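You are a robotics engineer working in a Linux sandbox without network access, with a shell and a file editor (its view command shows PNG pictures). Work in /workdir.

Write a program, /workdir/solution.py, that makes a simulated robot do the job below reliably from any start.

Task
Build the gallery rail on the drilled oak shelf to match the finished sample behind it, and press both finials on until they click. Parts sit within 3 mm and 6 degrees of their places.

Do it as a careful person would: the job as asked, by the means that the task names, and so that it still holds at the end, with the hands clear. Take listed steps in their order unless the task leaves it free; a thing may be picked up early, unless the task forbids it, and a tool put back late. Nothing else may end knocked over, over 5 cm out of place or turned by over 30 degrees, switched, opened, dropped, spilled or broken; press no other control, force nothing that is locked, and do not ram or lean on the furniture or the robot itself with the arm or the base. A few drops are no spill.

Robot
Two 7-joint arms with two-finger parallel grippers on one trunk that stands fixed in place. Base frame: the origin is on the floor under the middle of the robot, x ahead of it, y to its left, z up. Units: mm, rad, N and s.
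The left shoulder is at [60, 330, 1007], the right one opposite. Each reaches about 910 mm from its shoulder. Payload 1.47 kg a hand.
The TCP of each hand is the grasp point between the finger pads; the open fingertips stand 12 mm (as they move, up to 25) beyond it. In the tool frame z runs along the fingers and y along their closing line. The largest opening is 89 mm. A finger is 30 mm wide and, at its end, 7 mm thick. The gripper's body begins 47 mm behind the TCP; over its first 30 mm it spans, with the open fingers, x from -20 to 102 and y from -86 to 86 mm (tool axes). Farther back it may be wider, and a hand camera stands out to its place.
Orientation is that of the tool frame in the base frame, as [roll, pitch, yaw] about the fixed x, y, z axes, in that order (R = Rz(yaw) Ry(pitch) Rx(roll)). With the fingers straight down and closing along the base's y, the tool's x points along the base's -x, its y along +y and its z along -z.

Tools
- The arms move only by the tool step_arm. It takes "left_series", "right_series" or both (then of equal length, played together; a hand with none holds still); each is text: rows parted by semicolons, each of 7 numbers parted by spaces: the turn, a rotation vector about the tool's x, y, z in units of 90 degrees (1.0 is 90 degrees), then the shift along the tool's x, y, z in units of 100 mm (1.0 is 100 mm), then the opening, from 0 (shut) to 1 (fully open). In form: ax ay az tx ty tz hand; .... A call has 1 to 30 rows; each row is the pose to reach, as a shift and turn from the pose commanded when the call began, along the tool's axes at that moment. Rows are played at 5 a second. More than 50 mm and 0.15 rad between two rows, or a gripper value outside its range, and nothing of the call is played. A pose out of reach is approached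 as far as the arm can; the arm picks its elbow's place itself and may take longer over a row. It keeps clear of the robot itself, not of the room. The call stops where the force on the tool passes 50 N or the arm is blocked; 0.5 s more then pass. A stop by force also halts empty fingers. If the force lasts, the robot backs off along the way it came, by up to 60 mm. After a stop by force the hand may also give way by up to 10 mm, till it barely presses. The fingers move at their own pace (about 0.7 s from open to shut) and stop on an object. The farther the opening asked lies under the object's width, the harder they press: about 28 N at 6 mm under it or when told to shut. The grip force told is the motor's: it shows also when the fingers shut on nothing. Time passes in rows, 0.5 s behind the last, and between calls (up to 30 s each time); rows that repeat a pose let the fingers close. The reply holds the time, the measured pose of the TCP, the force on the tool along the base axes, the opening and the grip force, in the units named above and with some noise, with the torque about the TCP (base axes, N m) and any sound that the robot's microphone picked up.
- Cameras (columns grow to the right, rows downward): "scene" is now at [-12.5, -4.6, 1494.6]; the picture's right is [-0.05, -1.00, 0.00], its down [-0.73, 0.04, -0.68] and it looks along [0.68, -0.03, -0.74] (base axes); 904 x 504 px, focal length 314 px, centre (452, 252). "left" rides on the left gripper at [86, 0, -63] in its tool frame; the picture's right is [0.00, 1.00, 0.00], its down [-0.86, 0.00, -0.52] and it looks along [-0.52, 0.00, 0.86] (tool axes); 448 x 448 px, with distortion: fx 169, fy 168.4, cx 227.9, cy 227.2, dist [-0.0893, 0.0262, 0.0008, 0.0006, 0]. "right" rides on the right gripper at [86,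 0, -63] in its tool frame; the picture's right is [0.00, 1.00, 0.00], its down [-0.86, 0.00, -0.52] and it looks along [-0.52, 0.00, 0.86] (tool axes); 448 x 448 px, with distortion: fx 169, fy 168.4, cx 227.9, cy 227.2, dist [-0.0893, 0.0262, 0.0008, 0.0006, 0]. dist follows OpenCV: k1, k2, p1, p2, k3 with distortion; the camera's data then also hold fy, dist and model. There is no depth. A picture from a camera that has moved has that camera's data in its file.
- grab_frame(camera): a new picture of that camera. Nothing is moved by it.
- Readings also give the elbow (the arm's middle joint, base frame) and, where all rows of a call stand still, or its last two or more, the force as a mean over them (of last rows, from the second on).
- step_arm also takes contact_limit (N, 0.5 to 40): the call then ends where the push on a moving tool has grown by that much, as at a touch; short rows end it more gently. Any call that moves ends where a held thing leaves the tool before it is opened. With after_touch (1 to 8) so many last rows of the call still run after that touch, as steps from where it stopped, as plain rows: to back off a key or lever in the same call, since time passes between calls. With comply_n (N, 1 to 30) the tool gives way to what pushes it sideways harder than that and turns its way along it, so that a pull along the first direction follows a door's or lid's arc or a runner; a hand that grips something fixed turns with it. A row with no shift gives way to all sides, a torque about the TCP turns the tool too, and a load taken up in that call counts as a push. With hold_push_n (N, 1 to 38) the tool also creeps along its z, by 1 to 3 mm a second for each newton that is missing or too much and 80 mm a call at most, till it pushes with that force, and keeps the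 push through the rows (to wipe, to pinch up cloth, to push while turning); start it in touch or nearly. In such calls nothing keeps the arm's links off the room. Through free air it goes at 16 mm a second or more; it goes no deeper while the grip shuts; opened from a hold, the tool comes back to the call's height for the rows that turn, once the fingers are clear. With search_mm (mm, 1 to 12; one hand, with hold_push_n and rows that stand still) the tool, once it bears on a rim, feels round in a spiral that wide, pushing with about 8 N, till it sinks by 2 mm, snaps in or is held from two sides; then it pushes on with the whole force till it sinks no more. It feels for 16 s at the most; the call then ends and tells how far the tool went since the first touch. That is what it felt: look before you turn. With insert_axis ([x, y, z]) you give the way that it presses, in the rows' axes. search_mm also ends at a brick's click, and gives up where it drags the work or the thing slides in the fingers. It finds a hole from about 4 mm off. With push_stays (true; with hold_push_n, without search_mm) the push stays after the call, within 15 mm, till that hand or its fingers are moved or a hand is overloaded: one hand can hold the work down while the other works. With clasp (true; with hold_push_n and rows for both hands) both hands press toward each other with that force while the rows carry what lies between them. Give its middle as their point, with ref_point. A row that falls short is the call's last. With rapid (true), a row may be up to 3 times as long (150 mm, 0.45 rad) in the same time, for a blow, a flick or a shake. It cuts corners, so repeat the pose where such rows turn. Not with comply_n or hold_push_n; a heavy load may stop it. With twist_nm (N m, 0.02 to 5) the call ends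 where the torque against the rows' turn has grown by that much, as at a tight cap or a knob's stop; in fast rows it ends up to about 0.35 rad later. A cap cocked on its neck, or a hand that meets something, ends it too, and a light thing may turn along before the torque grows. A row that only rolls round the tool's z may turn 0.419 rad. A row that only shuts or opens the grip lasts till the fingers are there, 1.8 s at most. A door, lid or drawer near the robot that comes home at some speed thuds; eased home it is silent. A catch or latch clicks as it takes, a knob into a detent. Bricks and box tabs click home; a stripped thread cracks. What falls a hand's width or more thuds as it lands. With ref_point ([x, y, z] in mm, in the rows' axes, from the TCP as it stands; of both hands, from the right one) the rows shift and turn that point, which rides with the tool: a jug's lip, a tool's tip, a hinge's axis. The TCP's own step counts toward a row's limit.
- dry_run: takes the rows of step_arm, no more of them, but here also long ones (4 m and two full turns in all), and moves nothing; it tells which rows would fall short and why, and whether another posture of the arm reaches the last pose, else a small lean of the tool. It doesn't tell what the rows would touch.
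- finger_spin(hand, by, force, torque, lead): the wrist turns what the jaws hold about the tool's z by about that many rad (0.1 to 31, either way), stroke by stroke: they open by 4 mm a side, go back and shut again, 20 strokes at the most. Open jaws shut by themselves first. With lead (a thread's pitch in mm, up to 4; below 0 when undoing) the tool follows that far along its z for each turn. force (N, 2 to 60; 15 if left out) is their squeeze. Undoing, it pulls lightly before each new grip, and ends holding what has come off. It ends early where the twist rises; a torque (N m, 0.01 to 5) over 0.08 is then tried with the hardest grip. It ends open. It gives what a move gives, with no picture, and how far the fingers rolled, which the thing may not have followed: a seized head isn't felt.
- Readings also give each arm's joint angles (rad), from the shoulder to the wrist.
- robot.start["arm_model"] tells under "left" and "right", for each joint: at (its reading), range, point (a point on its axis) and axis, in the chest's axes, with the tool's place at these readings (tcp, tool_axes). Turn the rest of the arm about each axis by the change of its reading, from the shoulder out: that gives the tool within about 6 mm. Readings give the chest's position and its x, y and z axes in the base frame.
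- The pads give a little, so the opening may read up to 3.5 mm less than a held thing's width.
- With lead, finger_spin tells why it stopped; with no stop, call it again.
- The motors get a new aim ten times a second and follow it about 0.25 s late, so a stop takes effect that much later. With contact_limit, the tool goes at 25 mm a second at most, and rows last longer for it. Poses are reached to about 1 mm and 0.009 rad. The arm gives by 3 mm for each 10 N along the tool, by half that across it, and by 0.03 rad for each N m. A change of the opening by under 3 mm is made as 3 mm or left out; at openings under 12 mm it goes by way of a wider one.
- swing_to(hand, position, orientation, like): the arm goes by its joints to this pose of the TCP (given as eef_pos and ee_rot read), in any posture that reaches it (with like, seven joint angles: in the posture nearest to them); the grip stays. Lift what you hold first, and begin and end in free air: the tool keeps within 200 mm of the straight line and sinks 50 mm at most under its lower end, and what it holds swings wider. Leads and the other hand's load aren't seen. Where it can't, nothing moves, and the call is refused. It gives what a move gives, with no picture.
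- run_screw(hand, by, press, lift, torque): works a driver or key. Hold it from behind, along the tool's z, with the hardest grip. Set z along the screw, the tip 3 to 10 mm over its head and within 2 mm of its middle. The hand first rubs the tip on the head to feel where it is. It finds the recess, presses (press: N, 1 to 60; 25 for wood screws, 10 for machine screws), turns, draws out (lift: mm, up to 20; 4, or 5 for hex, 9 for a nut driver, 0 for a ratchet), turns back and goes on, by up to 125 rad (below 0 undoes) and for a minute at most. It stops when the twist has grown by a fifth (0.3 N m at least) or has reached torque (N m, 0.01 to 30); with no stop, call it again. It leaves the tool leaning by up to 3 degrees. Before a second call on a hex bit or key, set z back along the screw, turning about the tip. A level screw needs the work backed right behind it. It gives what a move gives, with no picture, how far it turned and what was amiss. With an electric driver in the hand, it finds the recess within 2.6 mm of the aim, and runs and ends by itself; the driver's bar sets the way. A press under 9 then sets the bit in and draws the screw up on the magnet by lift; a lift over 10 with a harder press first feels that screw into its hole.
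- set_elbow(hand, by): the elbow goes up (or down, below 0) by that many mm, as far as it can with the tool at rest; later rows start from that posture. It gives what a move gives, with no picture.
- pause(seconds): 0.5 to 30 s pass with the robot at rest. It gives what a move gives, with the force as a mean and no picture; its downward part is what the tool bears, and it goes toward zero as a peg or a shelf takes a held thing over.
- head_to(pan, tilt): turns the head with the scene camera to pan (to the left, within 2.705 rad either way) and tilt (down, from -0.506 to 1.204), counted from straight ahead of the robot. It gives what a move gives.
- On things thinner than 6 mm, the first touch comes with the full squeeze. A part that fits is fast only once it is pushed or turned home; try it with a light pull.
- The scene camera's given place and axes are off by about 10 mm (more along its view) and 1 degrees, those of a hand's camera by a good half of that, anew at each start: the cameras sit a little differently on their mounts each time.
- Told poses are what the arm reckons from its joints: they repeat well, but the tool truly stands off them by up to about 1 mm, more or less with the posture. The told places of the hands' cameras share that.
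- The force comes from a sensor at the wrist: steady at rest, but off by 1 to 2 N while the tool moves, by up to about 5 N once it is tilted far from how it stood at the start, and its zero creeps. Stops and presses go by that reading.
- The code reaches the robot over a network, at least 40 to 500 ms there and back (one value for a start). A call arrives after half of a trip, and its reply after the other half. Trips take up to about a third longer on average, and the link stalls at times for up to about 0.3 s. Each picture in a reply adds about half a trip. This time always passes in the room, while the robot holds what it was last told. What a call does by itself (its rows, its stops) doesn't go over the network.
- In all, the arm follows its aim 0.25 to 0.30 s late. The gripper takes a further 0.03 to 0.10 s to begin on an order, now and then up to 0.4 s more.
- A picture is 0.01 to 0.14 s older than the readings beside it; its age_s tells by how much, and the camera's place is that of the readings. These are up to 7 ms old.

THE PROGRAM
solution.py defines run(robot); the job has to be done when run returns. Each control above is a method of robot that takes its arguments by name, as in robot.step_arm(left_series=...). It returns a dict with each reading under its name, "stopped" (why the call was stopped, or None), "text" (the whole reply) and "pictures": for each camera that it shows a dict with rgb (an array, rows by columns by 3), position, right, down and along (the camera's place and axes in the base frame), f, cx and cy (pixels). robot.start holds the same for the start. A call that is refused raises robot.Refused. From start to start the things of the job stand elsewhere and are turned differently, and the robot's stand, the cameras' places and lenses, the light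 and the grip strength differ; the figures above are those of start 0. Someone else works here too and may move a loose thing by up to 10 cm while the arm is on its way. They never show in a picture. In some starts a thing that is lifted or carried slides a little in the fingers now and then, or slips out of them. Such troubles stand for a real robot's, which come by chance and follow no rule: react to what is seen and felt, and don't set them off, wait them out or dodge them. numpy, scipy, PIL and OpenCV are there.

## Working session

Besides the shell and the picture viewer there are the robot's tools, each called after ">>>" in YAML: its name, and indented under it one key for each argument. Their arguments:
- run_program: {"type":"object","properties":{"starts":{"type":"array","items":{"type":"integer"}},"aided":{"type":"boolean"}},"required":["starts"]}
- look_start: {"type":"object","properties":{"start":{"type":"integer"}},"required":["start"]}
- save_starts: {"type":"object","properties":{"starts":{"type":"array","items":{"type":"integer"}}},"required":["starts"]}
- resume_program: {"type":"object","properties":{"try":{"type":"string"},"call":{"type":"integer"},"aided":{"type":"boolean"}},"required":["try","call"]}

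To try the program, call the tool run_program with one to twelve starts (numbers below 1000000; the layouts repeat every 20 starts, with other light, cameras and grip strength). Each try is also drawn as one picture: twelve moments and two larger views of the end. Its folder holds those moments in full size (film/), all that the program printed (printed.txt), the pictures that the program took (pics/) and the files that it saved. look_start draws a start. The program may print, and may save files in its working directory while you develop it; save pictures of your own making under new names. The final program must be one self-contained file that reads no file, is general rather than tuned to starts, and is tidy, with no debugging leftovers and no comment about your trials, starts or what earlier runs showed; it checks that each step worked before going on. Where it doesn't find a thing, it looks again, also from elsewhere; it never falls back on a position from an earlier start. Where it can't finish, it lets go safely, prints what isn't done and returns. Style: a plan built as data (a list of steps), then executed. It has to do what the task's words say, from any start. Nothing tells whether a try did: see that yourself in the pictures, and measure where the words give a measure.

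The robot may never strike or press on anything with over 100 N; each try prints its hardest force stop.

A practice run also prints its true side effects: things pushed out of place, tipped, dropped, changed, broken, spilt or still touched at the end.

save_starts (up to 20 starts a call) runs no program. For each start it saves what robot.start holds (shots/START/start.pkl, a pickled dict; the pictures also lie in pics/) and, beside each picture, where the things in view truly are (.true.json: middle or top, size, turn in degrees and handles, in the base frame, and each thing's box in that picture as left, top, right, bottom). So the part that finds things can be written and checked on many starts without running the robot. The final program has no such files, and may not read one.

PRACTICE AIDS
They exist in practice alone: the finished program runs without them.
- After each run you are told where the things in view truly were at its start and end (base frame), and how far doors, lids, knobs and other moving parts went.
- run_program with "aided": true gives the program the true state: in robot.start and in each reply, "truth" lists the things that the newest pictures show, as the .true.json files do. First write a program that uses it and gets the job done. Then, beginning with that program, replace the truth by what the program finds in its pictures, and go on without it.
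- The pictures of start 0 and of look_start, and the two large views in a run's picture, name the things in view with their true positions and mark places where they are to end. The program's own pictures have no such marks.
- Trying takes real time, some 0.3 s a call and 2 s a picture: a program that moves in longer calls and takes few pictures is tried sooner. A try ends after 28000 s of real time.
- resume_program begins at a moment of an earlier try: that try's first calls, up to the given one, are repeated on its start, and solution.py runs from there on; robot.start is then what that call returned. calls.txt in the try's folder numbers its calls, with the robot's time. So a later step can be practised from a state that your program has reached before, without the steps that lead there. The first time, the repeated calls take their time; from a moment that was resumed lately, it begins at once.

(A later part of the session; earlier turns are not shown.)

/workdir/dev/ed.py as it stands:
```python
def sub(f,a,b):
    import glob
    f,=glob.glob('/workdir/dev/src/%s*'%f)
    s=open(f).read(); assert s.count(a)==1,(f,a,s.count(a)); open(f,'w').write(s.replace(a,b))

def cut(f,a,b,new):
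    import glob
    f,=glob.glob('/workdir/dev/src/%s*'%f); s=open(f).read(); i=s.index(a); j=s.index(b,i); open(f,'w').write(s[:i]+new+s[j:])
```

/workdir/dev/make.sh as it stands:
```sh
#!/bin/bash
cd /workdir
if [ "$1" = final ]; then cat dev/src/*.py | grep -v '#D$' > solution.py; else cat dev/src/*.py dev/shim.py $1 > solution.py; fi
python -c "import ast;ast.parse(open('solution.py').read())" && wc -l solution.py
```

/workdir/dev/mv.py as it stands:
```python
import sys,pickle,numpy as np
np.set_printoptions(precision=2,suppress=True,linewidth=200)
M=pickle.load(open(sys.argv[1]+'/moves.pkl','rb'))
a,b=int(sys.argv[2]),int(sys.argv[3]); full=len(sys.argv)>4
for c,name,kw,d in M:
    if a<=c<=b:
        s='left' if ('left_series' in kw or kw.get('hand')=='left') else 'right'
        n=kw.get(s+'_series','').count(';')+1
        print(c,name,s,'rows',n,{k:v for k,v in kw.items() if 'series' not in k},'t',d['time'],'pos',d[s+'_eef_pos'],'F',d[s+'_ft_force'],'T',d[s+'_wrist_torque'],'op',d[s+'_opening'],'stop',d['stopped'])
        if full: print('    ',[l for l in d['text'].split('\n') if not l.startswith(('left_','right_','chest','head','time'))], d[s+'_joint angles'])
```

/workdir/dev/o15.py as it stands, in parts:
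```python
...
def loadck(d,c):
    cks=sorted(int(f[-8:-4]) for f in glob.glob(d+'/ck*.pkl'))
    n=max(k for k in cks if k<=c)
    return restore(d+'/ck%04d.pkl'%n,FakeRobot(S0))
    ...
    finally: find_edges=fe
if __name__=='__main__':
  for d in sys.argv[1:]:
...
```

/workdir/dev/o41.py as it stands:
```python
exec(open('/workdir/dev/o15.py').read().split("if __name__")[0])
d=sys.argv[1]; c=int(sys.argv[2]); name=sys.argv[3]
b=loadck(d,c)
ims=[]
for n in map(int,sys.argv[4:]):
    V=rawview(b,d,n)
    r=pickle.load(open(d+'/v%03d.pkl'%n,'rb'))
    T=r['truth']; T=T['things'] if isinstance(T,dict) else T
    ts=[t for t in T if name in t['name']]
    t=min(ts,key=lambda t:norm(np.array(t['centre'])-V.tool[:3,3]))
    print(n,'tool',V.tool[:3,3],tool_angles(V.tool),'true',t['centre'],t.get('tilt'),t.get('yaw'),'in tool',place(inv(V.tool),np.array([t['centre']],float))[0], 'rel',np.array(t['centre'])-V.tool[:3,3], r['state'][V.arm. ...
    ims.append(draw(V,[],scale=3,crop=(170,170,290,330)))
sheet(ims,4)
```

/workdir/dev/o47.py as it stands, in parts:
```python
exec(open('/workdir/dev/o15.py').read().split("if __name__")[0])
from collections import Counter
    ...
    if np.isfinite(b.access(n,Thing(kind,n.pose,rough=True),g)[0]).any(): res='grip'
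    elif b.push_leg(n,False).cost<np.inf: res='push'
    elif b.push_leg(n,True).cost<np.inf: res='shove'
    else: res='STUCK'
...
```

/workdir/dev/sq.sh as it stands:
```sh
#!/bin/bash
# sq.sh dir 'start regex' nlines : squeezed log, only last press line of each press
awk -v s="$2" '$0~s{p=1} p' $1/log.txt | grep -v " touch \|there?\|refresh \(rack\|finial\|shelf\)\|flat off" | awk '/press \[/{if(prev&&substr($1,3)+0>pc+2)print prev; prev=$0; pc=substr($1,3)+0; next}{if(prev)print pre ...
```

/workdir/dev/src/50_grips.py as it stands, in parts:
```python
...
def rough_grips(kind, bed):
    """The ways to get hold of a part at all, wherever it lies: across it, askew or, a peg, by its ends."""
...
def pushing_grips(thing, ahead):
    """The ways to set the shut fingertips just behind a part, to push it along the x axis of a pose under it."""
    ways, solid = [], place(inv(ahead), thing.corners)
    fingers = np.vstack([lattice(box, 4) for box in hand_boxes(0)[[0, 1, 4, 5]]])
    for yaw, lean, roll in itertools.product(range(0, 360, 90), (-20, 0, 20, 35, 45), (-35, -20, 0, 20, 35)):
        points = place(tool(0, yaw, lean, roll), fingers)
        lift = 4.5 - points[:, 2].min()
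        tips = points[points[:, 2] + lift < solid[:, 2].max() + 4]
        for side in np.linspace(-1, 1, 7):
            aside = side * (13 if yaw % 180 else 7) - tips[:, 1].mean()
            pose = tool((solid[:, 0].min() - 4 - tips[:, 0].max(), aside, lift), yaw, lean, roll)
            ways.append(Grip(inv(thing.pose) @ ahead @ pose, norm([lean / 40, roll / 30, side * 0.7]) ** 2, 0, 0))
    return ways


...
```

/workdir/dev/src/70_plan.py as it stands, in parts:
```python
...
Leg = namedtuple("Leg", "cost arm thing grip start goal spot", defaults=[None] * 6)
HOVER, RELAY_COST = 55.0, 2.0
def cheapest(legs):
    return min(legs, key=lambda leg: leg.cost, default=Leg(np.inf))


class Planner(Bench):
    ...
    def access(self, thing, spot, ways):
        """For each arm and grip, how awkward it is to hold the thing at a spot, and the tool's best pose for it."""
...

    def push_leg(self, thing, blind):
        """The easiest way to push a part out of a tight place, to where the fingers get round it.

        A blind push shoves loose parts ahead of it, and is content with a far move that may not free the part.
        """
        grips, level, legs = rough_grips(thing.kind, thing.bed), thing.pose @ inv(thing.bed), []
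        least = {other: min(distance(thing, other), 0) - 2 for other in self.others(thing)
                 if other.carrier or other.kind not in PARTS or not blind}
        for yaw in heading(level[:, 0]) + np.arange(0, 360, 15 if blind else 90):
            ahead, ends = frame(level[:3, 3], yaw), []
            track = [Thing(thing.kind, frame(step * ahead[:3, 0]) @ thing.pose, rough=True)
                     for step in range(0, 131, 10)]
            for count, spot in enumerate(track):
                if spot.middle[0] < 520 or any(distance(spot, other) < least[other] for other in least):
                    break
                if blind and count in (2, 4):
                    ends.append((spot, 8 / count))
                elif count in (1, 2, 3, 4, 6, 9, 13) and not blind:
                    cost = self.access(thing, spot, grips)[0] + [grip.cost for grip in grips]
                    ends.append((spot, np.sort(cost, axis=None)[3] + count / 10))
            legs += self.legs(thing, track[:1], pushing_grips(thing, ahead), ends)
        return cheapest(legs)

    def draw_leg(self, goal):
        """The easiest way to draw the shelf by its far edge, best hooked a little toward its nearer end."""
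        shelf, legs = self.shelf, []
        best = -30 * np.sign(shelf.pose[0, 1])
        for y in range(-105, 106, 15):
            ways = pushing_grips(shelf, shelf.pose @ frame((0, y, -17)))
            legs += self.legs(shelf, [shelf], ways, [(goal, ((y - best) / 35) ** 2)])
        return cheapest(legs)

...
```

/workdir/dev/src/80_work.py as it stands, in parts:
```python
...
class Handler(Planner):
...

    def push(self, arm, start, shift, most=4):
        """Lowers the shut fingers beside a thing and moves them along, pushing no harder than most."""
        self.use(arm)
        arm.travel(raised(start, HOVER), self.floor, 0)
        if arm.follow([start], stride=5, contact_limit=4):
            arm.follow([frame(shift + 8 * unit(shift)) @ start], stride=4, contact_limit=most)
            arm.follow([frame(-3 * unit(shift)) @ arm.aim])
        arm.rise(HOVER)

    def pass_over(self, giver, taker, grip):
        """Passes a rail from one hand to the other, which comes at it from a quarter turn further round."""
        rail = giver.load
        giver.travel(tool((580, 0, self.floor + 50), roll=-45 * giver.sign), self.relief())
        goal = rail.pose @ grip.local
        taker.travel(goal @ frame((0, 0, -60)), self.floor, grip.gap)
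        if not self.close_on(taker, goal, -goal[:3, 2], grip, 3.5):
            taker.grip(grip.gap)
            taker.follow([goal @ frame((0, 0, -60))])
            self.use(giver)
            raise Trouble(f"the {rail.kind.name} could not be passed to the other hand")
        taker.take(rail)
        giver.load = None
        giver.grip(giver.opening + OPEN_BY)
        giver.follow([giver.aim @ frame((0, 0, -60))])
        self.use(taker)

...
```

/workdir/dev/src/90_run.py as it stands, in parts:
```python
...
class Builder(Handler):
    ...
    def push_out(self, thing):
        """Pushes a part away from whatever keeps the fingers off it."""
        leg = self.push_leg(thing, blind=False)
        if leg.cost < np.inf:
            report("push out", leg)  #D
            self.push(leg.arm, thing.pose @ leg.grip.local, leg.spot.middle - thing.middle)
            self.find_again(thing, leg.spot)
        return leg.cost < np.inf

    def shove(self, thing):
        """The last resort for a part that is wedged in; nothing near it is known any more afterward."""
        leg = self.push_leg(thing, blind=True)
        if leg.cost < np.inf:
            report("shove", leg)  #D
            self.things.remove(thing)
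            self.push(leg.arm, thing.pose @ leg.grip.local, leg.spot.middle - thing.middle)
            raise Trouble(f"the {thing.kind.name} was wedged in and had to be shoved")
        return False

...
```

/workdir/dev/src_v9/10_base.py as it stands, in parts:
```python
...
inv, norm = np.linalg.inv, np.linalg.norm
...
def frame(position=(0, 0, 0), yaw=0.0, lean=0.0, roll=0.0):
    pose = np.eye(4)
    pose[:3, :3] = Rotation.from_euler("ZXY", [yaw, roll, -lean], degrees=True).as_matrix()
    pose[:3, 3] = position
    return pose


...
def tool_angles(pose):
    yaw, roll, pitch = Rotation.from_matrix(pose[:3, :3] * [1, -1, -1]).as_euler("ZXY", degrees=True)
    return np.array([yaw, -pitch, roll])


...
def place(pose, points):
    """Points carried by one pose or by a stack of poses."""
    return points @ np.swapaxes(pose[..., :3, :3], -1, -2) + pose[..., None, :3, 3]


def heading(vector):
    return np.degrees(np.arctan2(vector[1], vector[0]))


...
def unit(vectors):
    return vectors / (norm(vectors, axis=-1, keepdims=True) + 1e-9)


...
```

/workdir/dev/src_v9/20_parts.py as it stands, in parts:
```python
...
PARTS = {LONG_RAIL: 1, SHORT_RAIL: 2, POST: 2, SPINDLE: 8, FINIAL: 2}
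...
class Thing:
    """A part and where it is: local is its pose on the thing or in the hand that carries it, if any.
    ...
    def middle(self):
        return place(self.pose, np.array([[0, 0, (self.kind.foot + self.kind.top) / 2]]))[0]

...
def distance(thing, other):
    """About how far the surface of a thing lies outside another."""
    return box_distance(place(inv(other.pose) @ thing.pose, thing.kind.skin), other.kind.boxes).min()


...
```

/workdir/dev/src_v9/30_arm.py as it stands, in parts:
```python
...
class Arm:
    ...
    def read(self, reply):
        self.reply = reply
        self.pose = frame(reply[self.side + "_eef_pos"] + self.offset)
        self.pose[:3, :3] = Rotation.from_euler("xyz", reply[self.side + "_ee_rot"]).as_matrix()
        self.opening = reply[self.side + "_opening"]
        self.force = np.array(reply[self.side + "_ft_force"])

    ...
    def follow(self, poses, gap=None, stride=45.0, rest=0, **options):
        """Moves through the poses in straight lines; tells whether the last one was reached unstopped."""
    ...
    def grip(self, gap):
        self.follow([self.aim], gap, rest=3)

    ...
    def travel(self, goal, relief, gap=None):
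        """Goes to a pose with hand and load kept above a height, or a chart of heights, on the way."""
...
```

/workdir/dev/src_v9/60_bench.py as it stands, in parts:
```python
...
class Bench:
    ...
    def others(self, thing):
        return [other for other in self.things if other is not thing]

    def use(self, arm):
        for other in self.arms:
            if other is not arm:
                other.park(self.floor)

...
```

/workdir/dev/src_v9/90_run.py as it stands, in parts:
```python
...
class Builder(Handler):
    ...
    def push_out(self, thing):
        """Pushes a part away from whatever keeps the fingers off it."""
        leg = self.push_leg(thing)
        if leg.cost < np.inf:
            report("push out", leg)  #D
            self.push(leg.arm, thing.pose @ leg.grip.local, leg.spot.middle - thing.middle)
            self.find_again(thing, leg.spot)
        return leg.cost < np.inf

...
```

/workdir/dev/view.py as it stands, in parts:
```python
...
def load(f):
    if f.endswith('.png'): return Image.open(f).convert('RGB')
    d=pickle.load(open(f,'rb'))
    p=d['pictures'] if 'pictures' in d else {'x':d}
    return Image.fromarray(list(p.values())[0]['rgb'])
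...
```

```bash
cd /workdir/dev; cat > o48.py <<'EOF'
exec(open('/workdir/dev/o15.py').read().split("if __name__")[0])
bad=sum([pickle.load(open('/tmp/bad%d.pkl'%i,'rb')) for i in (1,2)],[])
def scene(d,c,name,pose):
    b=loadck(d,c); t=[t for t in b.unplaced if t.kind.name==name][0]
    n=Thing(t.kind,pose,rough=pose[2,3]>b.table+18); b.things[b.things.index(t)]=n
    return b,n
if __name__=='__main__':
  for d,c,name,pose in bad:
    if d[14:] not in sys.argv[1:]: continue
    b,t=scene(d,c,name,pose); level=t.pose@inv(t.bed)
    print(d,t.middle,'shelf yaw',heading(b.shelf.pose[:,0]))
    least={o:min(distance(t,o),0)-2 for o in b.others(t)}
    for yaw in heading(b.shelf.pose[:,0])+np.arange(0,360,30):
        ahead=frame(level[:3,3],yaw)
        track=[Thing(t.kind,frame(s*ahead[:3,0])@t.pose,rough=True) for s in range(0,51,10)]
        n=next((i for i,s in enumerate(track) if any(distance(s,o)<least[o] for o in least)),9)
        ways=pushing_grips(t,ahead)
        cs=[b.access(t,track[i],ways)[0] for i in (0,1,2)]
        print('  ',round(yaw),'blocked at',n,[int(np.isfinite(x).sum()) for x in cs],int(np.isfinite(cs[0]+cs[2]).sum()))
EOF
python o48.py 039_start406 039_start407
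```

```text
/workdir/runs/039_start406 [698.47 110.53 771.19] shelf yaw 0.03047128912515051
   0 blocked at 9 [123, 0, 0] 0
   30 blocked at 9 [4, 0, 0] 0
   60 blocked at 9 [0, 0, 0] 0
   90 blocked at 4 [2, 2, 2] 2
   120 blocked at 3 [2, 0, 0] 0
   150 blocked at 9 [7, 2, 0] 0
   180 blocked at 9 [36, 14, 0] 0
   210 blocked at 9 [13, 2, 0] 0
   240 blocked at 2 [0, 1, 0] 0
   270 blocked at 3 [2, 2, 2] 2
   300 blocked at 9 [0, 0, 0] 0
   330 blocked at 9 [3, 0, 0] 0
/workdir/runs/039_start407 [698.27 124.91 771.15] shelf yaw -5.591637196130109
   -6 blocked at 3 [0, 0, 0] 0
   24 blocked at 3 [0, 0, 0] 0
   54 blocked at 9 [0, 0, 0] 0
   84 blocked at 9 [0, 0, 0] 0
   114 blocked at 2 [15, 3, 0] 0
   144 blocked at 1 [5, 2, 0] 0
   174 blocked at 1 [0, 0, 0] 0
   204 blocked at 2 [0, 0, 0] 0
   234 blocked at 9 [35, 0, 0] 0
   264 blocked at 9 [84, 6, 0] 0
   294 blocked at 9 [22, 0, 0] 0
   324 blocked at 9 [0, 0, 0] 0
```

```bash
cd /workdir; python - <<'EOF'
exec(open('/workdir/dev/ed.py').read())
sub('70','''        for yaw in heading(level[:, 0]) + np.arange(0, 360, 15 if blind else 90):
''','''        yaws = [heading(base[:, 0]) + turn for base in (level, self.shelf.pose) for turn in range(0, 360, 90)]
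        for yaw in yaws + list(yaws[-1] + np.arange(15, 360, 30)) * blind:
''')
sub('70','''blind and count in (2, 4):''','''blind and count in (1, 2, 4):''')
sub('50',"(-20, 0, 20, 35, 45), (-35","(-20, 0, 20, 35, 45, 60), (-35")
cut('80',"    def push(self","    def pass_over",'''    def push(self, arm, start, shift, most=4):
        """Slides the shut fingers in beside a thing and moves them along, pushing no harder than most."""
        self.use(arm)
        arm.travel(start @ frame((0, 0, -HOVER)), self.floor, 0)
        if arm.follow([start], stride=5, contact_limit=4):
            arm.follow([frame(shift + 8 * unit(shift)) @ start], stride=4, contact_limit=most)
            arm.follow([frame(-3 * unit(shift)) @ arm.aim])
        arm.follow([arm.aim @ frame((0, 0, -HOVER))])

''')
EOF
cd dev; cat > o49.py <<'EOF'
s=open('/workdir/dev/o48.py').read(); exec(s[:s.rindex("if __name__")])
for d,c,name,pose in bad:
    b,t=scene(d,c,name,pose); t0=time.time()
    leg=b.push_leg(t,False); w='push'
    if leg.cost==np.inf: leg=b.push_leg(t,True); w='shove'
    print(d[14:],name,place(inv(b.shelf.pose),t.middle[None])[0].round(),w,round(leg.cost,1),*(((leg.spot.middle-t.middle)@b.shelf.pose[:3,:3]).round(),tool_angles(t.pose@leg.grip.local).round()) if leg.cost<np.inf else (),round(time.time()-t0))
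EOF
python o49.py | sed 's/  */ /g'
```

```text
040_start435 finial [-96. 114. -12.] shove 3.3 [-0. 40. 0.] [ 1. 20. 20.] 16
038_start334 finial [-11. 156. 10.] shove 3.1 [-40. 0. 0.] [106. -20. -20.] 10
039_start411 short rail [ 77. 213. -12.] push 5.5 [90. -0. -0.] [ 90. -0. -20.] 2
040_start435 finial [ -4. 147. 10.] push 3.2 [-130. -0. 0.] [ 1. 20. 20.] 3
039_start408 finial [-76. 77. 10.] push 4.0 [130. 0. 0.] [ 0. 20. 0.] 11
038_start390 spindle [-111. 87. -13.] shove 6.6 [ 0. 20. 0.] [ -8. 35. -20.] 6
038_start330 finial [-109. -114. -12.] shove inf 3
039_start412 finial [-59. 90. 10.] push 3.1 [90. 0. -0.] [ 0. 20. 0.] 7
040_start416 finial [-44. 133. 10.] shove inf 11
040_start415 finial [-28. 172. 10.] push 3.4 [ 0. 130. 0.] [ 2. 0. 20.] 3
038_start303 finial [-101. 197. -12.] shove 5.9 [ 0. -20. 0.] [-80. -20. 35.] 5
039_start400 spindle [-66. 221. -14.] push 1.1 [-60. 0. 0.] [-0. -0. 0.] 7
039_start406 finial [-46. 71. 10.] push 1.5 [-90. 0. 0.] [ 0. -0. 0.] 6
040_start417 finial [ -38. -153. 10.] shove inf 10
040_start419 spindle [ 19. 218. -14.] push 3.7 [-130. 0. 0.] [-90. -0. 20.] 2
040_start435 finial [ -56. -151. 10.] shove 9.3 [10. 0. -0.] [ 1. 35. 0.] 12
039_start412 spindle [ 17. 218. -13.] push 3.4 [-130. -0. 0.] [ 0. 20. 0.] 4
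038_start354 finial [-49. 218. -12.] push 10.0 [130. -0. -0.] [-76. -20. 35.] 2
039_start411 finial [ -79. -157. 10.] shove 2.8 [ 0. 40. -0.] [ 0. -0. 0.] 24
039_start402 finial [-45. 152. 10.] push 3.2 [-130. 0. -0.] [-0. 0. 20.] 3
040_start434 finial [-32. 228. -12.] push 4.9 [130. -0. -0.] [-73. -20. 35.] 3
039_start407 finial [-37. 171. 10.] shove 9.9 [ -0. -10. 0.] [-96. 35. 0.] 9
040_start423 finial [-128. 156. -12.] shove inf 3
039_start405 short rail [ 68. -142. 8.] shove 2.7 [ 28. -28. -0.] [45. 20. 0.] 14
```

```bash
cd /workdir; python - <<'EOF'
exec(open('/workdir/dev/ed.py').read())
cut('70',"    def push_leg","    def draw_leg",'''    def pushes(self, thing, yaw, obstacles, length):
        """The legs that push a part one way by 10, 20 and more mm, as far as part and fingers get through."""
        ahead = frame((thing.pose @ inv(thing.bed))[:3, 3], yaw)
        ways, worst = pushing_grips(thing, ahead), 0.0
        least = {other: min(distance(thing, other), 0) - 2 for other in obstacles}
        for step in range(0, length + 1, 10):
            spot = Thing(thing.kind, frame(step * ahead[:3, 0]) @ thing.pose, rough=True)
            worst = np.maximum(worst, self.access(thing, spot, ways)[0] + [way.cost for way in ways])
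            free = np.isfinite(worst).any(axis=0)
            ways, worst = list(itertools.compress(ways, free)), worst[:, free]
            if not ways or spot.middle[0] < 520 or any(distance(spot, other) < least[other] for other in least):
                return
            arm, way = np.unravel_index(np.argmin(worst), worst.shape)
            if step:
                yield step, Leg(worst.min(), self.arms[arm], thing, ways[way], thing, spot, spot)

    def push_leg(self, thing):
        """The easiest way to push a part out of a tight place, to where the fingers get round it."""
        grips, legs = rough_grips(thing.kind, thing.bed), []
        for yaw in self.directions(thing, 90):
            for step, leg in self.pushes(thing, yaw, self.others(thing), 130):
                cost = self.access(thing, leg.spot, grips)[0] + [grip.cost for grip in grips]
                legs.append(leg._replace(cost=leg.cost + np.sort(cost, axis=None)[3] + step / 100))
        return cheapest(legs)

    def shove_leg(self, thing):
        """The easiest way to push a part a good bit anywhere, along with any loose parts in its way."""
        fixed = [other for other in self.others(thing) if other.carrier or other.kind not in PARTS]
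        return cheapest([leg._replace(cost=leg.cost + 80 / step) for yaw in self.directions(thing, 30)
                         for step, leg in self.pushes(thing, yaw, fixed, 40)])

    def directions(self, thing, spacing):
        """Directions at even angles to a part and to the shelf."""
        return [heading(pose[:, 0]) + turn for pose in (thing.pose @ inv(thing.bed), self.shelf.pose)
                for turn in range(0, 360, spacing)]

''')
sub('90',"self.push_leg(thing, blind=False)","self.push_leg(thing)")
sub('90',"self.push_leg(thing, blind=True)","self.shove_leg(thing)")
EOF
cd dev; sed -i 's/b.push_leg(t,False)/b.push_leg(t)/; s/b.push_leg(t,True)/b.shove_leg(t)/' o49.py; sed -i 's/b.push_leg(n,False)/b.push_leg(n)/; s/b.push_leg(n,True)/b.shove_leg(n)/' o47.py;  python o49.py | sed 's/  */ /g'
```

```text
040_start435 finial [-96. 114. -12.] shove 3.1 [-0. 40. 0.] [ 1. 20. 20.] 16
038_start334 finial [-11. 156. 10.] shove 3.1 [-40. 3. 0.] [102. -20. -20.] 7
039_start411 short rail [ 77. 213. -12.] push 5.2 [90. -0. -0.] [ 90. -0. -20.] 2
040_start435 finial [ -4. 147. 10.] shove 3.4 [-20. 35. 0.] [31. 20. 20.] 4
039_start408 finial [-76. 77. 10.] shove 3.3 [30. 0. 0.] [ 0. 20. 0.] 20
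038_start390 spindle [-111. 87. -13.] shove 6.1 [ 0. 20. 0.] [ -8. 35. -20.] 2
038_start330 finial [-109. -114. -12.] shove inf 2
039_start412 finial [-59. 90. 10.] shove 7.6 [20. 0. -0.] [ 0. 60. 0.] 9
040_start416 finial [-44. 133. 10.] shove 10.2 [-9. -5. 0.] [30. 20. 20.] 4
040_start415 finial [-28. 172. 10.] shove 9.2 [ -0. -10. -0.] [-88. 35. 0.] 5
038_start303 finial [-101. 197. -12.] shove 4.6 [ 0. -30. 0.] [-79. -20. 35.] 3
039_start400 spindle [-66. 221. -14.] push 0.9 [-50. 0. 0.] [-0. -0. 0.] 9
039_start406 finial [-46. 71. 10.] shove 3.5 [ 0. 30. -0.] [ 0. -0. 0.] 6
040_start417 finial [ -38. -153. 10.] shove 10.0 [-5. -9. -0.] [-30. 20. -20.] 4
040_start419 spindle [ 19. 218. -14.] push 3.4 [-130. 0. 0.] [-90. -0. 20.] 4
040_start435 finial [ -56. -151. 10.] shove 9.1 [10. 0. -0.] [ 1. 35. 0.] 7
039_start412 spindle [ 17. 218. -13.] push 3.1 [-130. -0. 0.] [ 0. 20. 0.] 4
038_start354 finial [-49. 218. -12.] push 8.5 [130. -0. -0.] [104. 20. -35.] 1
039_start411 finial [ -79. -157. 10.] shove 2.6 [ 0. 40. -0.] [ 0. -0. 0.] 19
039_start402 finial [-45. 152. 10.] shove inf 4
040_start434 finial [-32. 228. -12.] push 4.9 [130. -0. -0.] [-73. -20. 35.] 2
039_start407 finial [-37. 171. 10.] shove 9.5 [ -0. -10. 0.] [-96. 35. 0.] 5
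040_start423 finial [-128. 156. -12.] shove inf 2
039_start405 short rail [ 68. -142. 8.] shove 2.6 [ 35. -20. -0.] [-30. 20. 0.] 10
```

```bash
cd /workdir
cat dev/t_res.py; dev/make.sh dev/t_res.py; echo "CK='/workdir/runs/040_start413/ck0411.pkl'" >> solution.py
```

```text
def run(robot):
    robot = _Log(robot)
    builder = restore(CK, robot)
    builder.__dict__.setdefault("used_spots",[])
    try:
        builder.build(builder.plan)
        for arm in builder.arms:
            arm.park(builder.floor)
    except Trouble as trouble:
        print(f"Gave up: {trouble}.")
    finally:
        robot.dump()
    for step in builder.todo:
        print(f"Not done: {step.text}.")
MISHAPS=3
2057 solution.py
```

>>> resume_program:
  try: "040_start413"
  call: 411
  aided: true

```text
start 413: the program ran to its end; ended at 1318 s after 298 calls; force stops 0; side effects: none; picture: runs/041_start413/film.png
truly, at the start (base frame, mm): drilled oak shelf middle [745.0, 40.0, 751.0], turned -90.0 degrees; turned spindle middle [676.0, 421.0, 781.0], turned -90.0 degrees; turned spindle middle [676.0, 385.0, 781.0], turned -90.0 degrees; turned spindle middle [676.0, 349.0, 781.0], turned -90.0 degrees; turned spindle middle [676.0, 313.0, 781.0], turned -90.0 degrees; turned spindle middle [724.0, 421.0, 781.0], turned -90.0 degrees; turned spindle middle [724.0, 385.0, 781.0], turned -90.0 degrees; turned spindle middle [724.0, 349.0, 781.0], turned -90.0 degrees; turned spindle middle [724.0, 313.0, 781.0], turned -90.0 degrees; dark corner post middle [676.0, 457.0, 788.0], turned -90.0 degrees; short top rail middle [704.0, -258.0, 747.0], turned -97.0 degrees; dark corner post middle [724.0, 457.0, 788.0], turned -90.0 degrees; short top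 rail middle [709.0, -326.0, 747.0], turned -104.0 degrees; long top rail middle [572.0, 68.0, 747.0], turned -95.0 degrees; dark finial middle [530.0, -236.0, 752.0], turned -122.0 degrees; dark finial middle [602.0, -252.0, 749.0], turned 62.0 degrees
truly, at the end (base frame, mm): drilled oak shelf middle [745.0, 40.0, 751.0], turned -90.0 degrees; turned spindle middle [805.0, 220.0, 784.0], turned 34.0 degrees; turned spindle middle [805.0, -140.0, 784.0], turned 150.0 degrees; turned spindle middle [683.0, -68.0, 784.0], turned -168.0 degrees; turned spindle middle [683.0, 148.0, 784.0], turned -158.0 degrees; turned spindle middle [745.0, -140.0, 784.0], turned 178.0 degrees; turned spindle middle [683.0, 76.0, 784.0], turned -159.0 degrees; turned spindle middle [680.0, 269.0, 748.0], turned -114.0 degrees; turned spindle middle [683.0, 4.0, 784.0], turned -169.0 degrees; dark corner post middle [683.0, 220.0, 791.0], turned -110.0 degrees; short top rail middle [704.0, -258.0, 747.0], turned -97.0 degrees; dark corner post middle [683.0, -140.0, 791.0], turned -120.0 degrees; short top rail middle [709.0, -326.0, 747.0], turned -104.0 degrees; long top rail middle [572.0, 68.0, 747.0], turned -95.0 degrees; dark finial middle [530.0, -236.0, 752.0], turned -122.0 degrees; dark finial middle [602.0, -252.0, 749.0], turned 62.0 degrees
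Mishap: the spindle was wedged in and had to be shoved.
Mishap: the spindle would not go onto its place.
Mishap: the fingers did not get hold of the spindle.
Mishap: the spindle slipped out of the fingers.
Not done: stand a spindle.
Not done: lay a short rail.
Not done: lay a short rail.
Not done: lay the long rail.
Not done: press the long rail down.
Not done: press the long rail down.
Not done: set a finial on its post.
Not done: press a finial home.
Not done: set a finial on its post.
Not done: press a finial home.
Not done: press a short rail down.
Not done: press a short rail down.
```

```bash
cd /workdir; dev/sq.sh runs/041_start413 '.' 200 170 | grep -v "refresh \(long\|short\)\| put \[" | head -80
```

```text
[c411 v0 t822] ===== shove 2.58 left [732.19 265.28 747.3 ] [4.1 20. 0. ] grip [-25.02 -2.33 69.87] 0 -> [692.29 262.41 747.3 ] [4.1 20. 0. ]
[c416 v0 t849] TROUBLE the spindle was wedged in and had to be shoved
[c440 v9 t887] refresh spindle [1.11 -8.02 1.04 -0. 0. -11.52] 0.27
[c448 v12 t905] fit 0.86 [-1. 0. -0. 747.54]
[c448 v12 t905] lead spindle 0.91 [690.6 262.45 741.56 5.19 -4.27] -> 1.00 [690.93 263.58 747.53] [-1. 0. -0.] 
[c448 v12 t905] FOUND spindle [690.93 263.58 747.53] None
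[c454 v15 t915] fit 0.89 [-1. 0. -0. 746.9]
[c454 v15 t915] lead spindle 0.51 [672.23 279.04 746.15 9.83 13.72] -> 1.00 [674.39 276.15 746.89] [-1. 0. -0.] 
[c454 v15 t915] FOUND spindle [674.39 276.15 746.89] None
[c454 v15 t915] ===== clear away 4.57 left [690.93 263.58 747.53] [-84.71 20. -0.02] grip [-18.04 -5.29 23. ] 82.00 -> [575. 325. 746.46] [-60. 20. 0.]
[c461 v16 t938] gripped 65.90 [1.1 -1.6 1. ] [0.41 -0.14 0.11 -0.12 -0.17 -0.17]
[c472 v19 t956] fit 0.92 [-1. 0. 0. 746.4]
[c472 v19 t956] laid 1.00 [575.29 324.52 746.46] [-1. 0. 0.] False
[c472 v19 t956] ===== stand a spindle 1.39 left [575.29 324.52 746.46] [-150.83 -22. 0. ] grip [-23.35 -0. 41.73] 29.00 -> [804.79 219.26 782.14] [-69.92 67.75 -0.18]
[c474 v20 t960] refresh spindle [-1.06 -0.42 0.31 -0.01 0.02 -0.15] 0.93
[c480 v20 t968] gripped 12.50 [0.5 -1.3 2.9] [-0.24 0.11 0.53 -0.12 0.01 -0.08]
[c483 v21 t975] in hand [1.14 -0.4 0.92 -0. -0.42 -0.02] 0.22 at [768.95 291.5 785.82]
[c493 v22 t989] put at [-0.32 0.15 10. -0.04 -0.13 0.08] 12.50
[c497 v22 t994] put at [0.8 2.59 10.01 -0.08 -0.13 0.09] 12.50
[c501 v22 t999] put at [-1.91 -0.16 10.29 -0.04 -0.13 -0.04] 12.50
[c506 v22 t1005] put at [1.36 -1.61 10.1 0. -0.13 0.07] 12.50
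[c509 v23 t1008] in hand [1.47 -0.65 1.21 0. -0.38 -0.02] 0.24 at [769.35 291.2 785.14]
[c515 v24 t1018] in hand, pinned [13.51 -0.9 -0. -0.28 -9.72 0.03] 0.63 14
[c519 v24 t1023] put at [0.16 0.26 9.9 -0.04 -0.13 0.07] 12.50
[c524 v24 t1029] put at [-2.01 1.63 10.1 -0.04 -0.13 0.18] 12.50
[c529 v24 t1035] put at [-0.16 -2.04 10.09 -0.02 -0.13 0.12] 12.50
[c534 v24 t1040] put at [2.16 1.03 9.97 -0.02 -0.02 0.12] 12.50
[c537 v25 t1044] in hand [1.09 -1.14 0.92 0. -0.38 -0.05] 0.10 at [769.4 290.56 784.57]
[c543 v26 t1053] in hand, pinned [12.76 -0.9 -0. -0.13 -8.6 -0. ] 0.78 6
[c547 v26 t1059] put at [1.25 3.74 9.82 -0.03 -0.25 -0.01] 12.50
[c552 v26 t1065] put at [-1.52 3.17 9.81 0. -0.25 -0.02] 12.50
[c555 v26 t1069] put at [-2.48 2.88 9.7 0. -0.25 -0.02] 12.50
[c558 v26 t1072] put at [-2.63 2.22 9.7 0. -0.25 0.04] 12.50
[c563 v26 t1079] put at [-2.6 0.8 9.7 0. -0.25 -0.02] 12.50
[c567 v26 t1084] put at [-2.69 -1.12 9.69 0.03 -0.25 0.09] 12.50
[c570 v27 t1087] in hand [-0.15 -0.06 -0.03 -0.02 0.2 -0.04] 0.82 at [769.23 279. 784.99]
[c576 v28 t1096] in hand, pinned [-0.02 -0.08 -0. -0.36 -0.19 -0. ] 0.82 0
[c580 v28 t1102] put at [-0.61 -3.98 9.88 -0.22 -0.13 -0.04] 12.50
[c585 v28 t1108] put at [1.45 -3.58 9.95 -0.25 -0.24 -0.09] 12.50
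[c592 v28 t1116] put at [3.25 -1.03 10.13 -0.04 0.04 -0.03] 12.50
[c597 v28 t1122] put at [3.69 1.45 10.01 -0.04 0.1 -0.03] 12.50
[c598 v28 t1122] TROUBLE the spindle would not go onto its place
[c626 v37 t1170] refresh spindle [0.38 0.27 0.4 0. -0.01 0.66] 0.91
[c634 v40 t1187] fit 0.91 [-1. 0. 0. 746.78]
[c634 v40 t1187] lead spindle 0.97 [594.99 292.39 738.96 28.83 0. ] -> 1.00 [596.69 293.64 746.79] [-1. 0. 0.] 
[c634 v40 t1187] FOUND spindle [596.69 293.64 746.79] None
[c634 v40 t1187] ===== stand a spindle 1.41 left [596.69 293.64 746.79] [-150.52 -21.99 0. ] grip [-23.35 -0. 41.73] 29.00 -> [804.86 218.73 782.14] [-69.97 67.75 -0.18]
[c636 v41 t1190] refresh spindle [-0.45 -0.51 -0.21 -0. 0.01 -0.05] 0.94
[c641 v41 t1197] gripped 0.00 [0.8 -1.3 1.9] [0.57 0.34 0.54 0.13 -0.17 -0.18]
[c641 v41 t1197] TROUBLE the fingers did not get hold of the spindle
[c665 v50 t1237] refresh spindle [0.07 0.4 0.04 -0. 0.02 -0.32] 0.91
[c673 v53 t1254] fit 0.92 [-1. -0. -0. 746.98]
[c673 v53 t1254] lead spindle 0.98 [564.88 367.54 738.96 28.83 0. ] -> 1.00 [565.54 367.64 746.98] [-1. -0. -0.] 
[c673 v53 t1254] FOUND spindle [565.54 367.64 746.98] None
[c673 v53 t1254] ===== stand a spindle 1.38 left [565.54 367.64 746.98] [29.56 -22.01 -0. ] grip [-23.35 -0. 41.73] 29.00 -> [804.8 219.35 782.14] [-69.94 67.75 -0.18]
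[c675 v54 t1257] refresh spindle [-0.57 -0.81 -0.5 0. 0. 0.05] 0.95
[c680 v54 t1264] gripped 12.50 [0.9 -1.1 1.9] [0.21 0.1 -0.07 0.02 0.29 -0.02]
[c683 v55 t1271] in hand [0.01 0.27 -0.08 -0.01 -0.13 0. ] 0.74 at [769.41 291.93 785.59]
[c693 v56 t1288] put at [-0.31 0.22 0.1 -0.08 -0.46 -0.23] 12.50
[c697 v57 t1292] ===== clear away 5.56 left [674.84 276.81 747.33] [37.43 -30.02 0.01] grip [-23.72 3.38 -0.17] 55.32 -> [575. 375. 746.46] [5. -30. 0.]
[c704 v58 t1310] gripped 14.00 [0.7 -6. 5.3] [-3.31 3.45 -0.56 -0.15 -0.18 0.81]
[c705 v58 t1311] STOP stopped in row 4 (left hand): the held thing left the tool; the commanded pose is now the 
[c705 v58 t1311] TROUBLE the spindle slipped out of the fingers
```

```bash
cd /workdir/dev; python o41.py /workdir/runs/041_start413 472 spindle 20 21 23 25 27 40 53 54; python mv.py /workdir/runs/041_start413 63 72 | cut -c1-220;  grep -n "^.c47[4-9]\|^.c48[0-9]\|^.c63[6-9]\|^.c64[01]" ../runs/041_start413/log.txt | cut -c1-140
```

```text
20 tool [761.1 313.  804.2] [-70.17  67.84  -0.27] true [771.0, 285.0, 786.0] 170 4.0 in tool [-5.65  0.1  34.37] rel [  9.9 -28.  -18.2] 12.5
21 tool [797.6 241.3 840.8] [-69.7   67.73  -0.3 ] true [808.0, 213.0, 823.0] 170 5.0 in tool [-5.04 -0.03 34.65] rel [ 10.4 -28.3 -17.8] 12.5
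23 tool [797.  240.6 842. ] [-69.82  67.67  -0.3 ] true [807.0, 213.0, 824.0] 170 5.0 in tool [-5.5   0.04 33.99] rel [ 10.  -27.6 -18. ] 12.5
25 tool [796.8 240.5 841.9] [-70.07  67.72  -0.19] true [807.0, 212.0, 824.0] 171 4.0 in tool [-5.09  0.07 34.8 ] rel [ 10.2 -28.5 -17.9] 12.5
27 tool [796.2 245.1 846.7] [-69.95  59.3   -0.16] true [805.0, 220.0, 825.0] 179 4.0 in tool [-5.08  0.28 33.95] rel [  8.8 -25.1 -21.7] 12.5
40 tool [612.4 302.5 823.8] [ 29.54 -22.17   0.19] true [596.0, 295.0, 747.0] 90 119.0 in tool [12.35 -1.31 77.91] rel [-16.4  -7.5 -76.8] 88.9
53 tool [581.9 377.1 824.7] [ 29.61 -21.83   0.02] true [565.0, 369.0, 748.0] 90 119.0 in tool [11.17 -1.28 78.15] rel [-16.9  -8.1 -76.7] 88.9
54 tool [761.4 313.7 804.7] [-69.98  67.9   -0.08] true [769.0, 292.0, 786.0] 179 33.0 in tool [-8.67  0.26 28.34] rel [  7.6 -21.7 -18.7] 12.5
54:[c474 v20 t960] refresh spindle [-1.06 -0.42  0.31 -0.01  0.02 -0.15] 0.93
55:[c480 v20 t968] gripped 12.50 [ 0.5 -1.3  2.9] [-0.24  0.11  0.53 -0.12  0.01 -0.08]
56:[c483 v21 t975] in hand [ 1.14 -0.4   0.92 -0.   -0.42 -0.02] 0.22 at [768.95 291.5  785.82]
57:[c485 v22 t978] refresh shelf [0.11 0.08 1.38 0.01 0.1  0.12] 0.99
58:[c489 v22 t984]    touch -9.30 [-1.3  0.   3.4] [0.28, 0.29, -0.23]
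59:[c489 v22 t984] flat off by 1.11
160:[c636 v41 t1190] refresh spindle [-0.45 -0.51 -0.21 -0.    0.01 -0.05] 0.94
161:[c641 v41 t1197] gripped 0.00 [ 0.8 -1.3  1.9] [ 0.57  0.34  0.54  0.13 -0.17 -0.18]
162:[c641 v41 t1197] TROUBLE the fingers did not get hold of the spindle
```

View /workdir/dev/v.png

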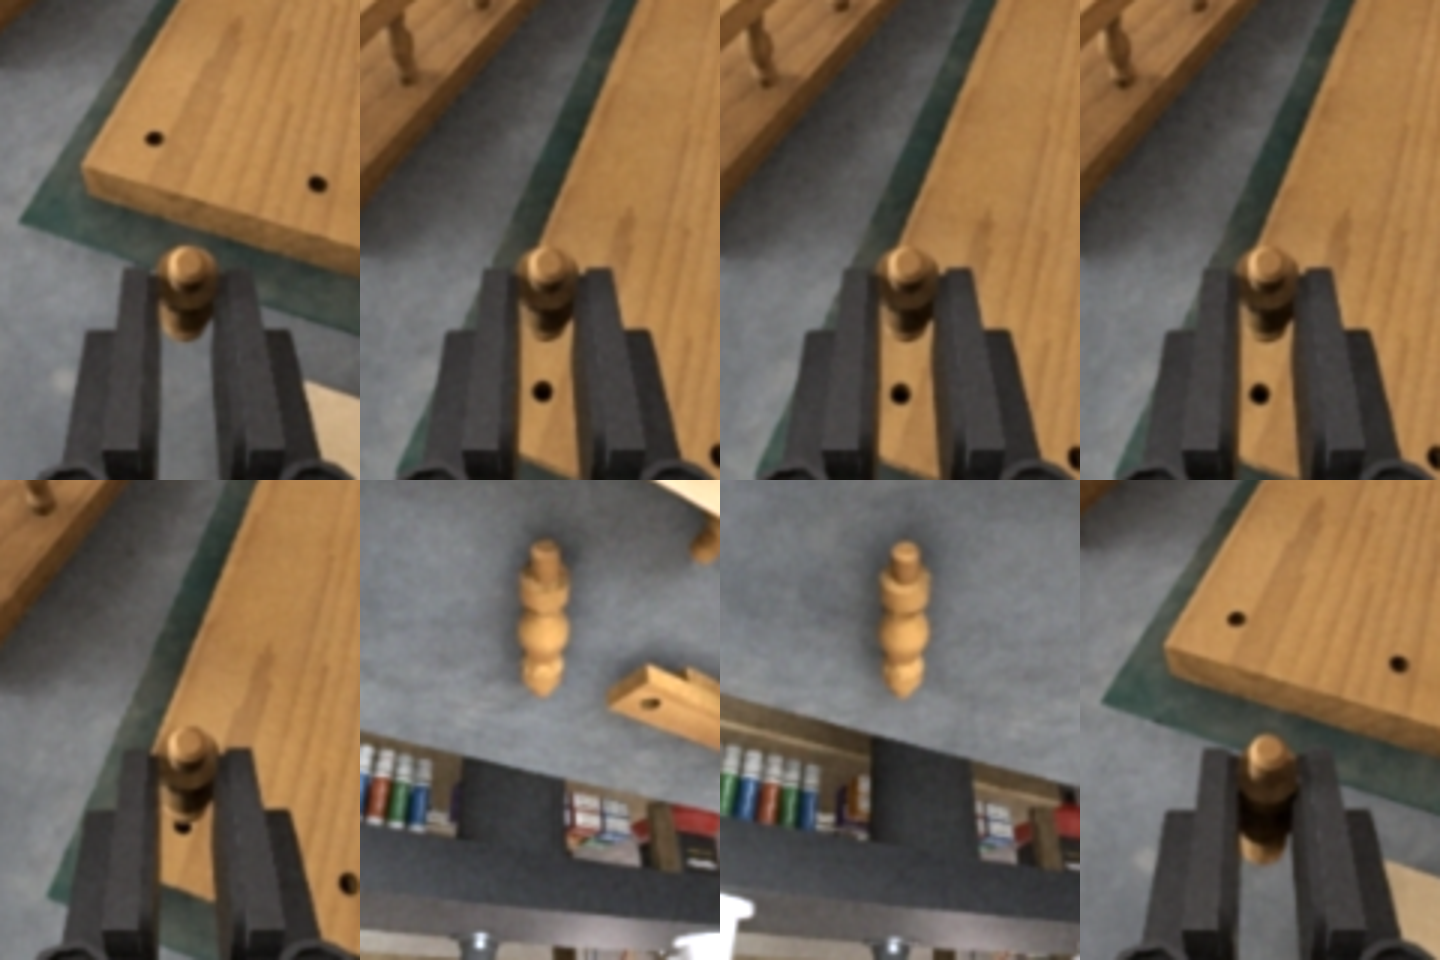

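```bash
cd /workdir/dev; cat mv.py; python mv.py /workdir/runs/041_start413 636 642 | cut -c1-200; python mv.py /workdir/runs/041_start413 474 481 | cut -c1-200;  cat > o50.py <<'EOF'
import glob,re
for f in sorted(glob.glob('/workdir/runs/02[3-9]*/log.txt')+glob.glob('/workdir/runs/0[34]*/log.txt')):
    L=open(f).read().split('\n'); on=None
    for l in L:
        l=re.sub(r' +',' ',l).replace('[ ','[')
        if '=====' in l:
            if on: print(on)
            m=re.search(r'stand a (\w+) \S+ (\w+) \[([^\]]*)\] \[([^\]]*)\]',l)
            on=None
            if m and float(m[3].split()[2])<756: on='%s %s %s z%.1f lean %.0f'%(f[14:-8].replace('_start',' '),l.split()[0][1:],m[1][:4],float(m[3].split()[2]),float(m[4].split()[1])); n=0
        elif on:
            if 'touched at' in l: on+=' T'
            if 'gripped' in l: on+=' g%s Fz %s dz %s'%(l.split()[4],re.findall(r'\[([^\]]*)\]',l)[1].split()[2],re.findall(r'\[([^\]]*)\]',l)[2].split()[2])
            if 'in hand [' in l and ' sh' not in on: on+=' sh'+l.split(']')[2].split()[0]
            if '] put [' in l: on+='.'
            if 'TROUBLE' in l: on+=' !'+l.split('TROUBLE')[1][-18:]; print(on); on=None
EOF
python o50.py | paste - - 
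```

```text
import sys,pickle,numpy as np
np.set_printoptions(precision=2,suppress=True,linewidth=200)
M=pickle.load(open(sys.argv[1]+'/moves.pkl','rb'))
a,b=int(sys.argv[2]),int(sys.argv[3]); full=len(sys.argv)>4
for c,name,kw,d in M:
    if a<=c<=b:
        s='left' if ('left_series' in kw or kw.get('hand')=='left') else 'right'
        n=kw.get(s+'_series','').count(';')+1
        print(c,name,s,'rows',n,{k:v for k,v in kw.items() if 'series' not in k},'t',d['time'],'pos',d[s+'_eef_pos'],'F',d[s+'_ft_force'],'T',d[s+'_wrist_torque'],'op',d[s+'_opening'],'stop',d['stopped'])
        if full: print('    ',[l for l in d['text'].split('\n') if not l.startswith(('left_','right_','chest','head','time'))], d[s+'_joint angles'])
637 step_arm left rows 3 {} t 1192.3 pos [612.7, 302.4, 824.8] F [0.3, -1.0, 1.6] T [0.19, -0.02, -0.07] op 28.9 stop None
638 step_arm left rows 3 {} t 1193.5 pos [613.0, 302.3, 795.0] F [0.7, -1.2, 2.2] T [0.22, 0.02, -0.09] op 28.9 stop None
639 step_arm left rows 1 {} t 1194.4 pos [612.9, 302.1, 787.5] F [0.6, -0.9, 2.0] T [0.19, -0.01, -0.07] op 28.9 stop None
640 step_arm left rows 4 {'contact_limit': 6} t 1195.8 pos [613.1, 302.2, 769.1] F [0.6, -1.5, 1.9] T [0.26, 0.01, -0.1] op 28.9 stop None
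641 step_arm left rows 4 {} t 1197.4 pos [613.0, 302.2, 769.2] F [0.8, -1.3, 1.9] T [0.24, 0.04, -0.1] op 0.0 stop None
642 step_arm left rows 4 {} t 1199.2 pos [613.1, 302.2, 769.2] F [0.6, -1.3, 1.9] T [0.24, 0.0, -0.09] op 16.0 stop None
475 step_arm left rows 3 {} t 961.4 pos [591.0, 333.5, 824.4] F [0.3, -1.0, 1.4] T [0.19, -0.01, -0.06] op 28.9 stop None
476 step_arm left rows 3 {} t 962.6 pos [590.6, 333.9, 795.2] F [0.2, -1.5, 1.9] T [0.26, -0.06, -0.08] op 28.5 stop None
477 step_arm left rows 1 {} t 963.5 pos [591.3, 334.2, 787.8] F [0.4, -1.0, 1.3] T [0.18, -0.01, -0.06] op 28.5 stop None
478 step_arm left rows 2 {} t 964.5 pos [590.3, 332.8, 788.0] F [0.5, -1.4, 1.5] T [0.24, 0.01, -0.09] op 28.5 stop None
479 step_arm left rows 4 {'contact_limit': 6} t 965.9 pos [590.5, 332.8, 769.5] F [0.7, -1.3, 1.7] T [0.23, 0.03, -0.09] op 28.5 stop None
480 step_arm left rows 4 {} t 967.7 pos [590.3, 332.9, 769.7] F [0.5, -1.3, 2.9] T [0.23, 0.02, -0.09] op 12.5 stop None
481 step_arm left rows 2 {} t 968.8 pos [590.1, 333.3, 783.5] F [0.8, -1.1, 1.5] T [0.21, 0.05, -0.09] op 12.5 stop None
023 43 c424 spin z747.6 lean -22 g12.40 Fz 0.1 dz 0.68 sh0.79.	023 47 c489 spin z748.2 lean -22 g12.40 Fz 0.9 dz -0.21 sh0.69....
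023 47 c592 spin z748.5 lean -22 g12.70 Fz 0.3 dz 0.01 sh0.82.	023 47 c636 spin z747.9 lean -22 g12.70 Fz 1.5 dz -0.01 sh0.77.....
023 48 c340 spin z750.2 lean -22 g12.90 Fz 0.4 dz -0.07 sh0.83.	023 55 c441 post z751.6 lean -14 g19.20 Fz 1.2 dz -0.23 sh0.91....
024 63 c583 post z750.0 lean -22 g19.20 Fz -0.1 dz 0.14 sh0.89....	024 70 c125 post z750.6 lean -22 g19.20 Fz 0.1 dz 0.55 sh0.94.
024 71 c378 post z749.9 lean -22 !s not where it was	024 71 c430 post z749.9 lean -22 g19.10 Fz 0.2 dz -0.21 sh0.95.
024 74 c600 post z749.8 lean -22 g19.20 Fz 0.1 dz 0.27 sh0.92....	032 169 c392 post z750.0 lean -22 g19.20 Fz 1. dz -0.16 sh0.95.
032 171 c161 spin z747.7 lean -22 g12.40 Fz -0.5 dz 0.49 sh0.81.	032 172 c382 spin z747.7 lean -22 g12.40 Fz -0.8 dz 0.55 sh0.62.
032 172 c459 post z751.1 lean -14 g19.70 Fz 1. dz -0.76 sh0.93.	032 172 c545 spin z747.7 lean -22 g12.70 Fz 0.6 dz -0.58 sh0.68.....
032 173 c186 spin z748.5 lean -22 g12.50 Fz 0.1 dz -0.49 sh0.95.	032 176 c425 post z750.4 lean -22 g19.20 Fz 0.1 dz -0.09 sh0.98.
032 65 c415 spin z747.6 lean -22 g12.90 Fz -0.1 dz -0.63 sh0.78.	032 65 c462 post z750.1 lean -22 g19.00 Fz 0. dz -0.41 sh0.98.
032 68 c156 spin z748.7 lean -22 g12.80 Fz 0.5 dz 0.17 sh0.80.	032 68 c282 post z750.3 lean -22 g19.20 Fz -0.5 dz -0.11 sh0.98.
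032 68 c493 post z750.4 lean -22 g19.20 Fz 1.1 dz 0.19 sh0.95.	032 94 c565 spin z748.3 lean -22 g12.80 Fz 0. dz 0.16 sh0.90.
032 94 c590 post z751.2 lean -22 g19.10 Fz -0.5 dz -0.15 sh0.88.	033 207 c376 spin z747.3 lean -22 g12.40 Fz 0.5 dz 0.36 sh0.67.
033 215 c453 spin z747.0 lean -22 g12.70 Fz 0.5 dz -0.52 sh0.74.	033 215 c526 spin z748.1 lean -22 g12.70 Fz 0.6 dz -0.18 sh0.77.
035 250 c379 spin z746.9 lean -22 g12.40 Fz -0.3 dz -0.03 sh0.73.	035 262 c367 spin z749.9 lean -22 g12.90 Fz 0.2 dz 0.21 sh0.62.
035 266 c513 spin z748.3 lean -22 g12.90 Fz 1.2 dz 0.46 sh0.87.	039 400 c412 spin z748.6 lean -22 g12.40 Fz 0.5 dz 0.39 sh0.53.
039 412 c361 spin z748.1 lean -22 g12.50 Fz 0.4 dz 0.5 sh0.78.	039 412 c392 spin z748.8 lean -22 g0.00 Fz 0.3 dz -0.06 !old of the spindle
039 412 c432 spin z747.7 lean -14 g13.90 Fz 0.7 dz -0.25 sh0.96.....	040 415 c596 post z753.1 lean -14 g19.70 Fz -0.4 dz -0.19 sh0.36................ ! go onto its place
040 415 c807 post z750.2 lean -22 g19.20 Fz -0.9 dz -0.25 sh0.94.	040 423 c427 spin z747.4 lean -22 g12.90 Fz 0.6 dz -0.05 sh0.87.
040 423 c516 spin z747.3 lean -22 g12.90 Fz 0.6 dz -0.48 sh0.75.	041 413 c472 spin z746.5 lean -22 g12.50 Fz 2.9 dz 0.53 sh0.22................ ! go onto its place
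041 413 c634 spin z746.8 lean -22 g0.00 Fz 1.9 dz 0.54 !old of the spindle	041 413 c673 spin z747.0 lean -22 g12.50 Fz 1.9 dz -0.07 sh0.74.
```

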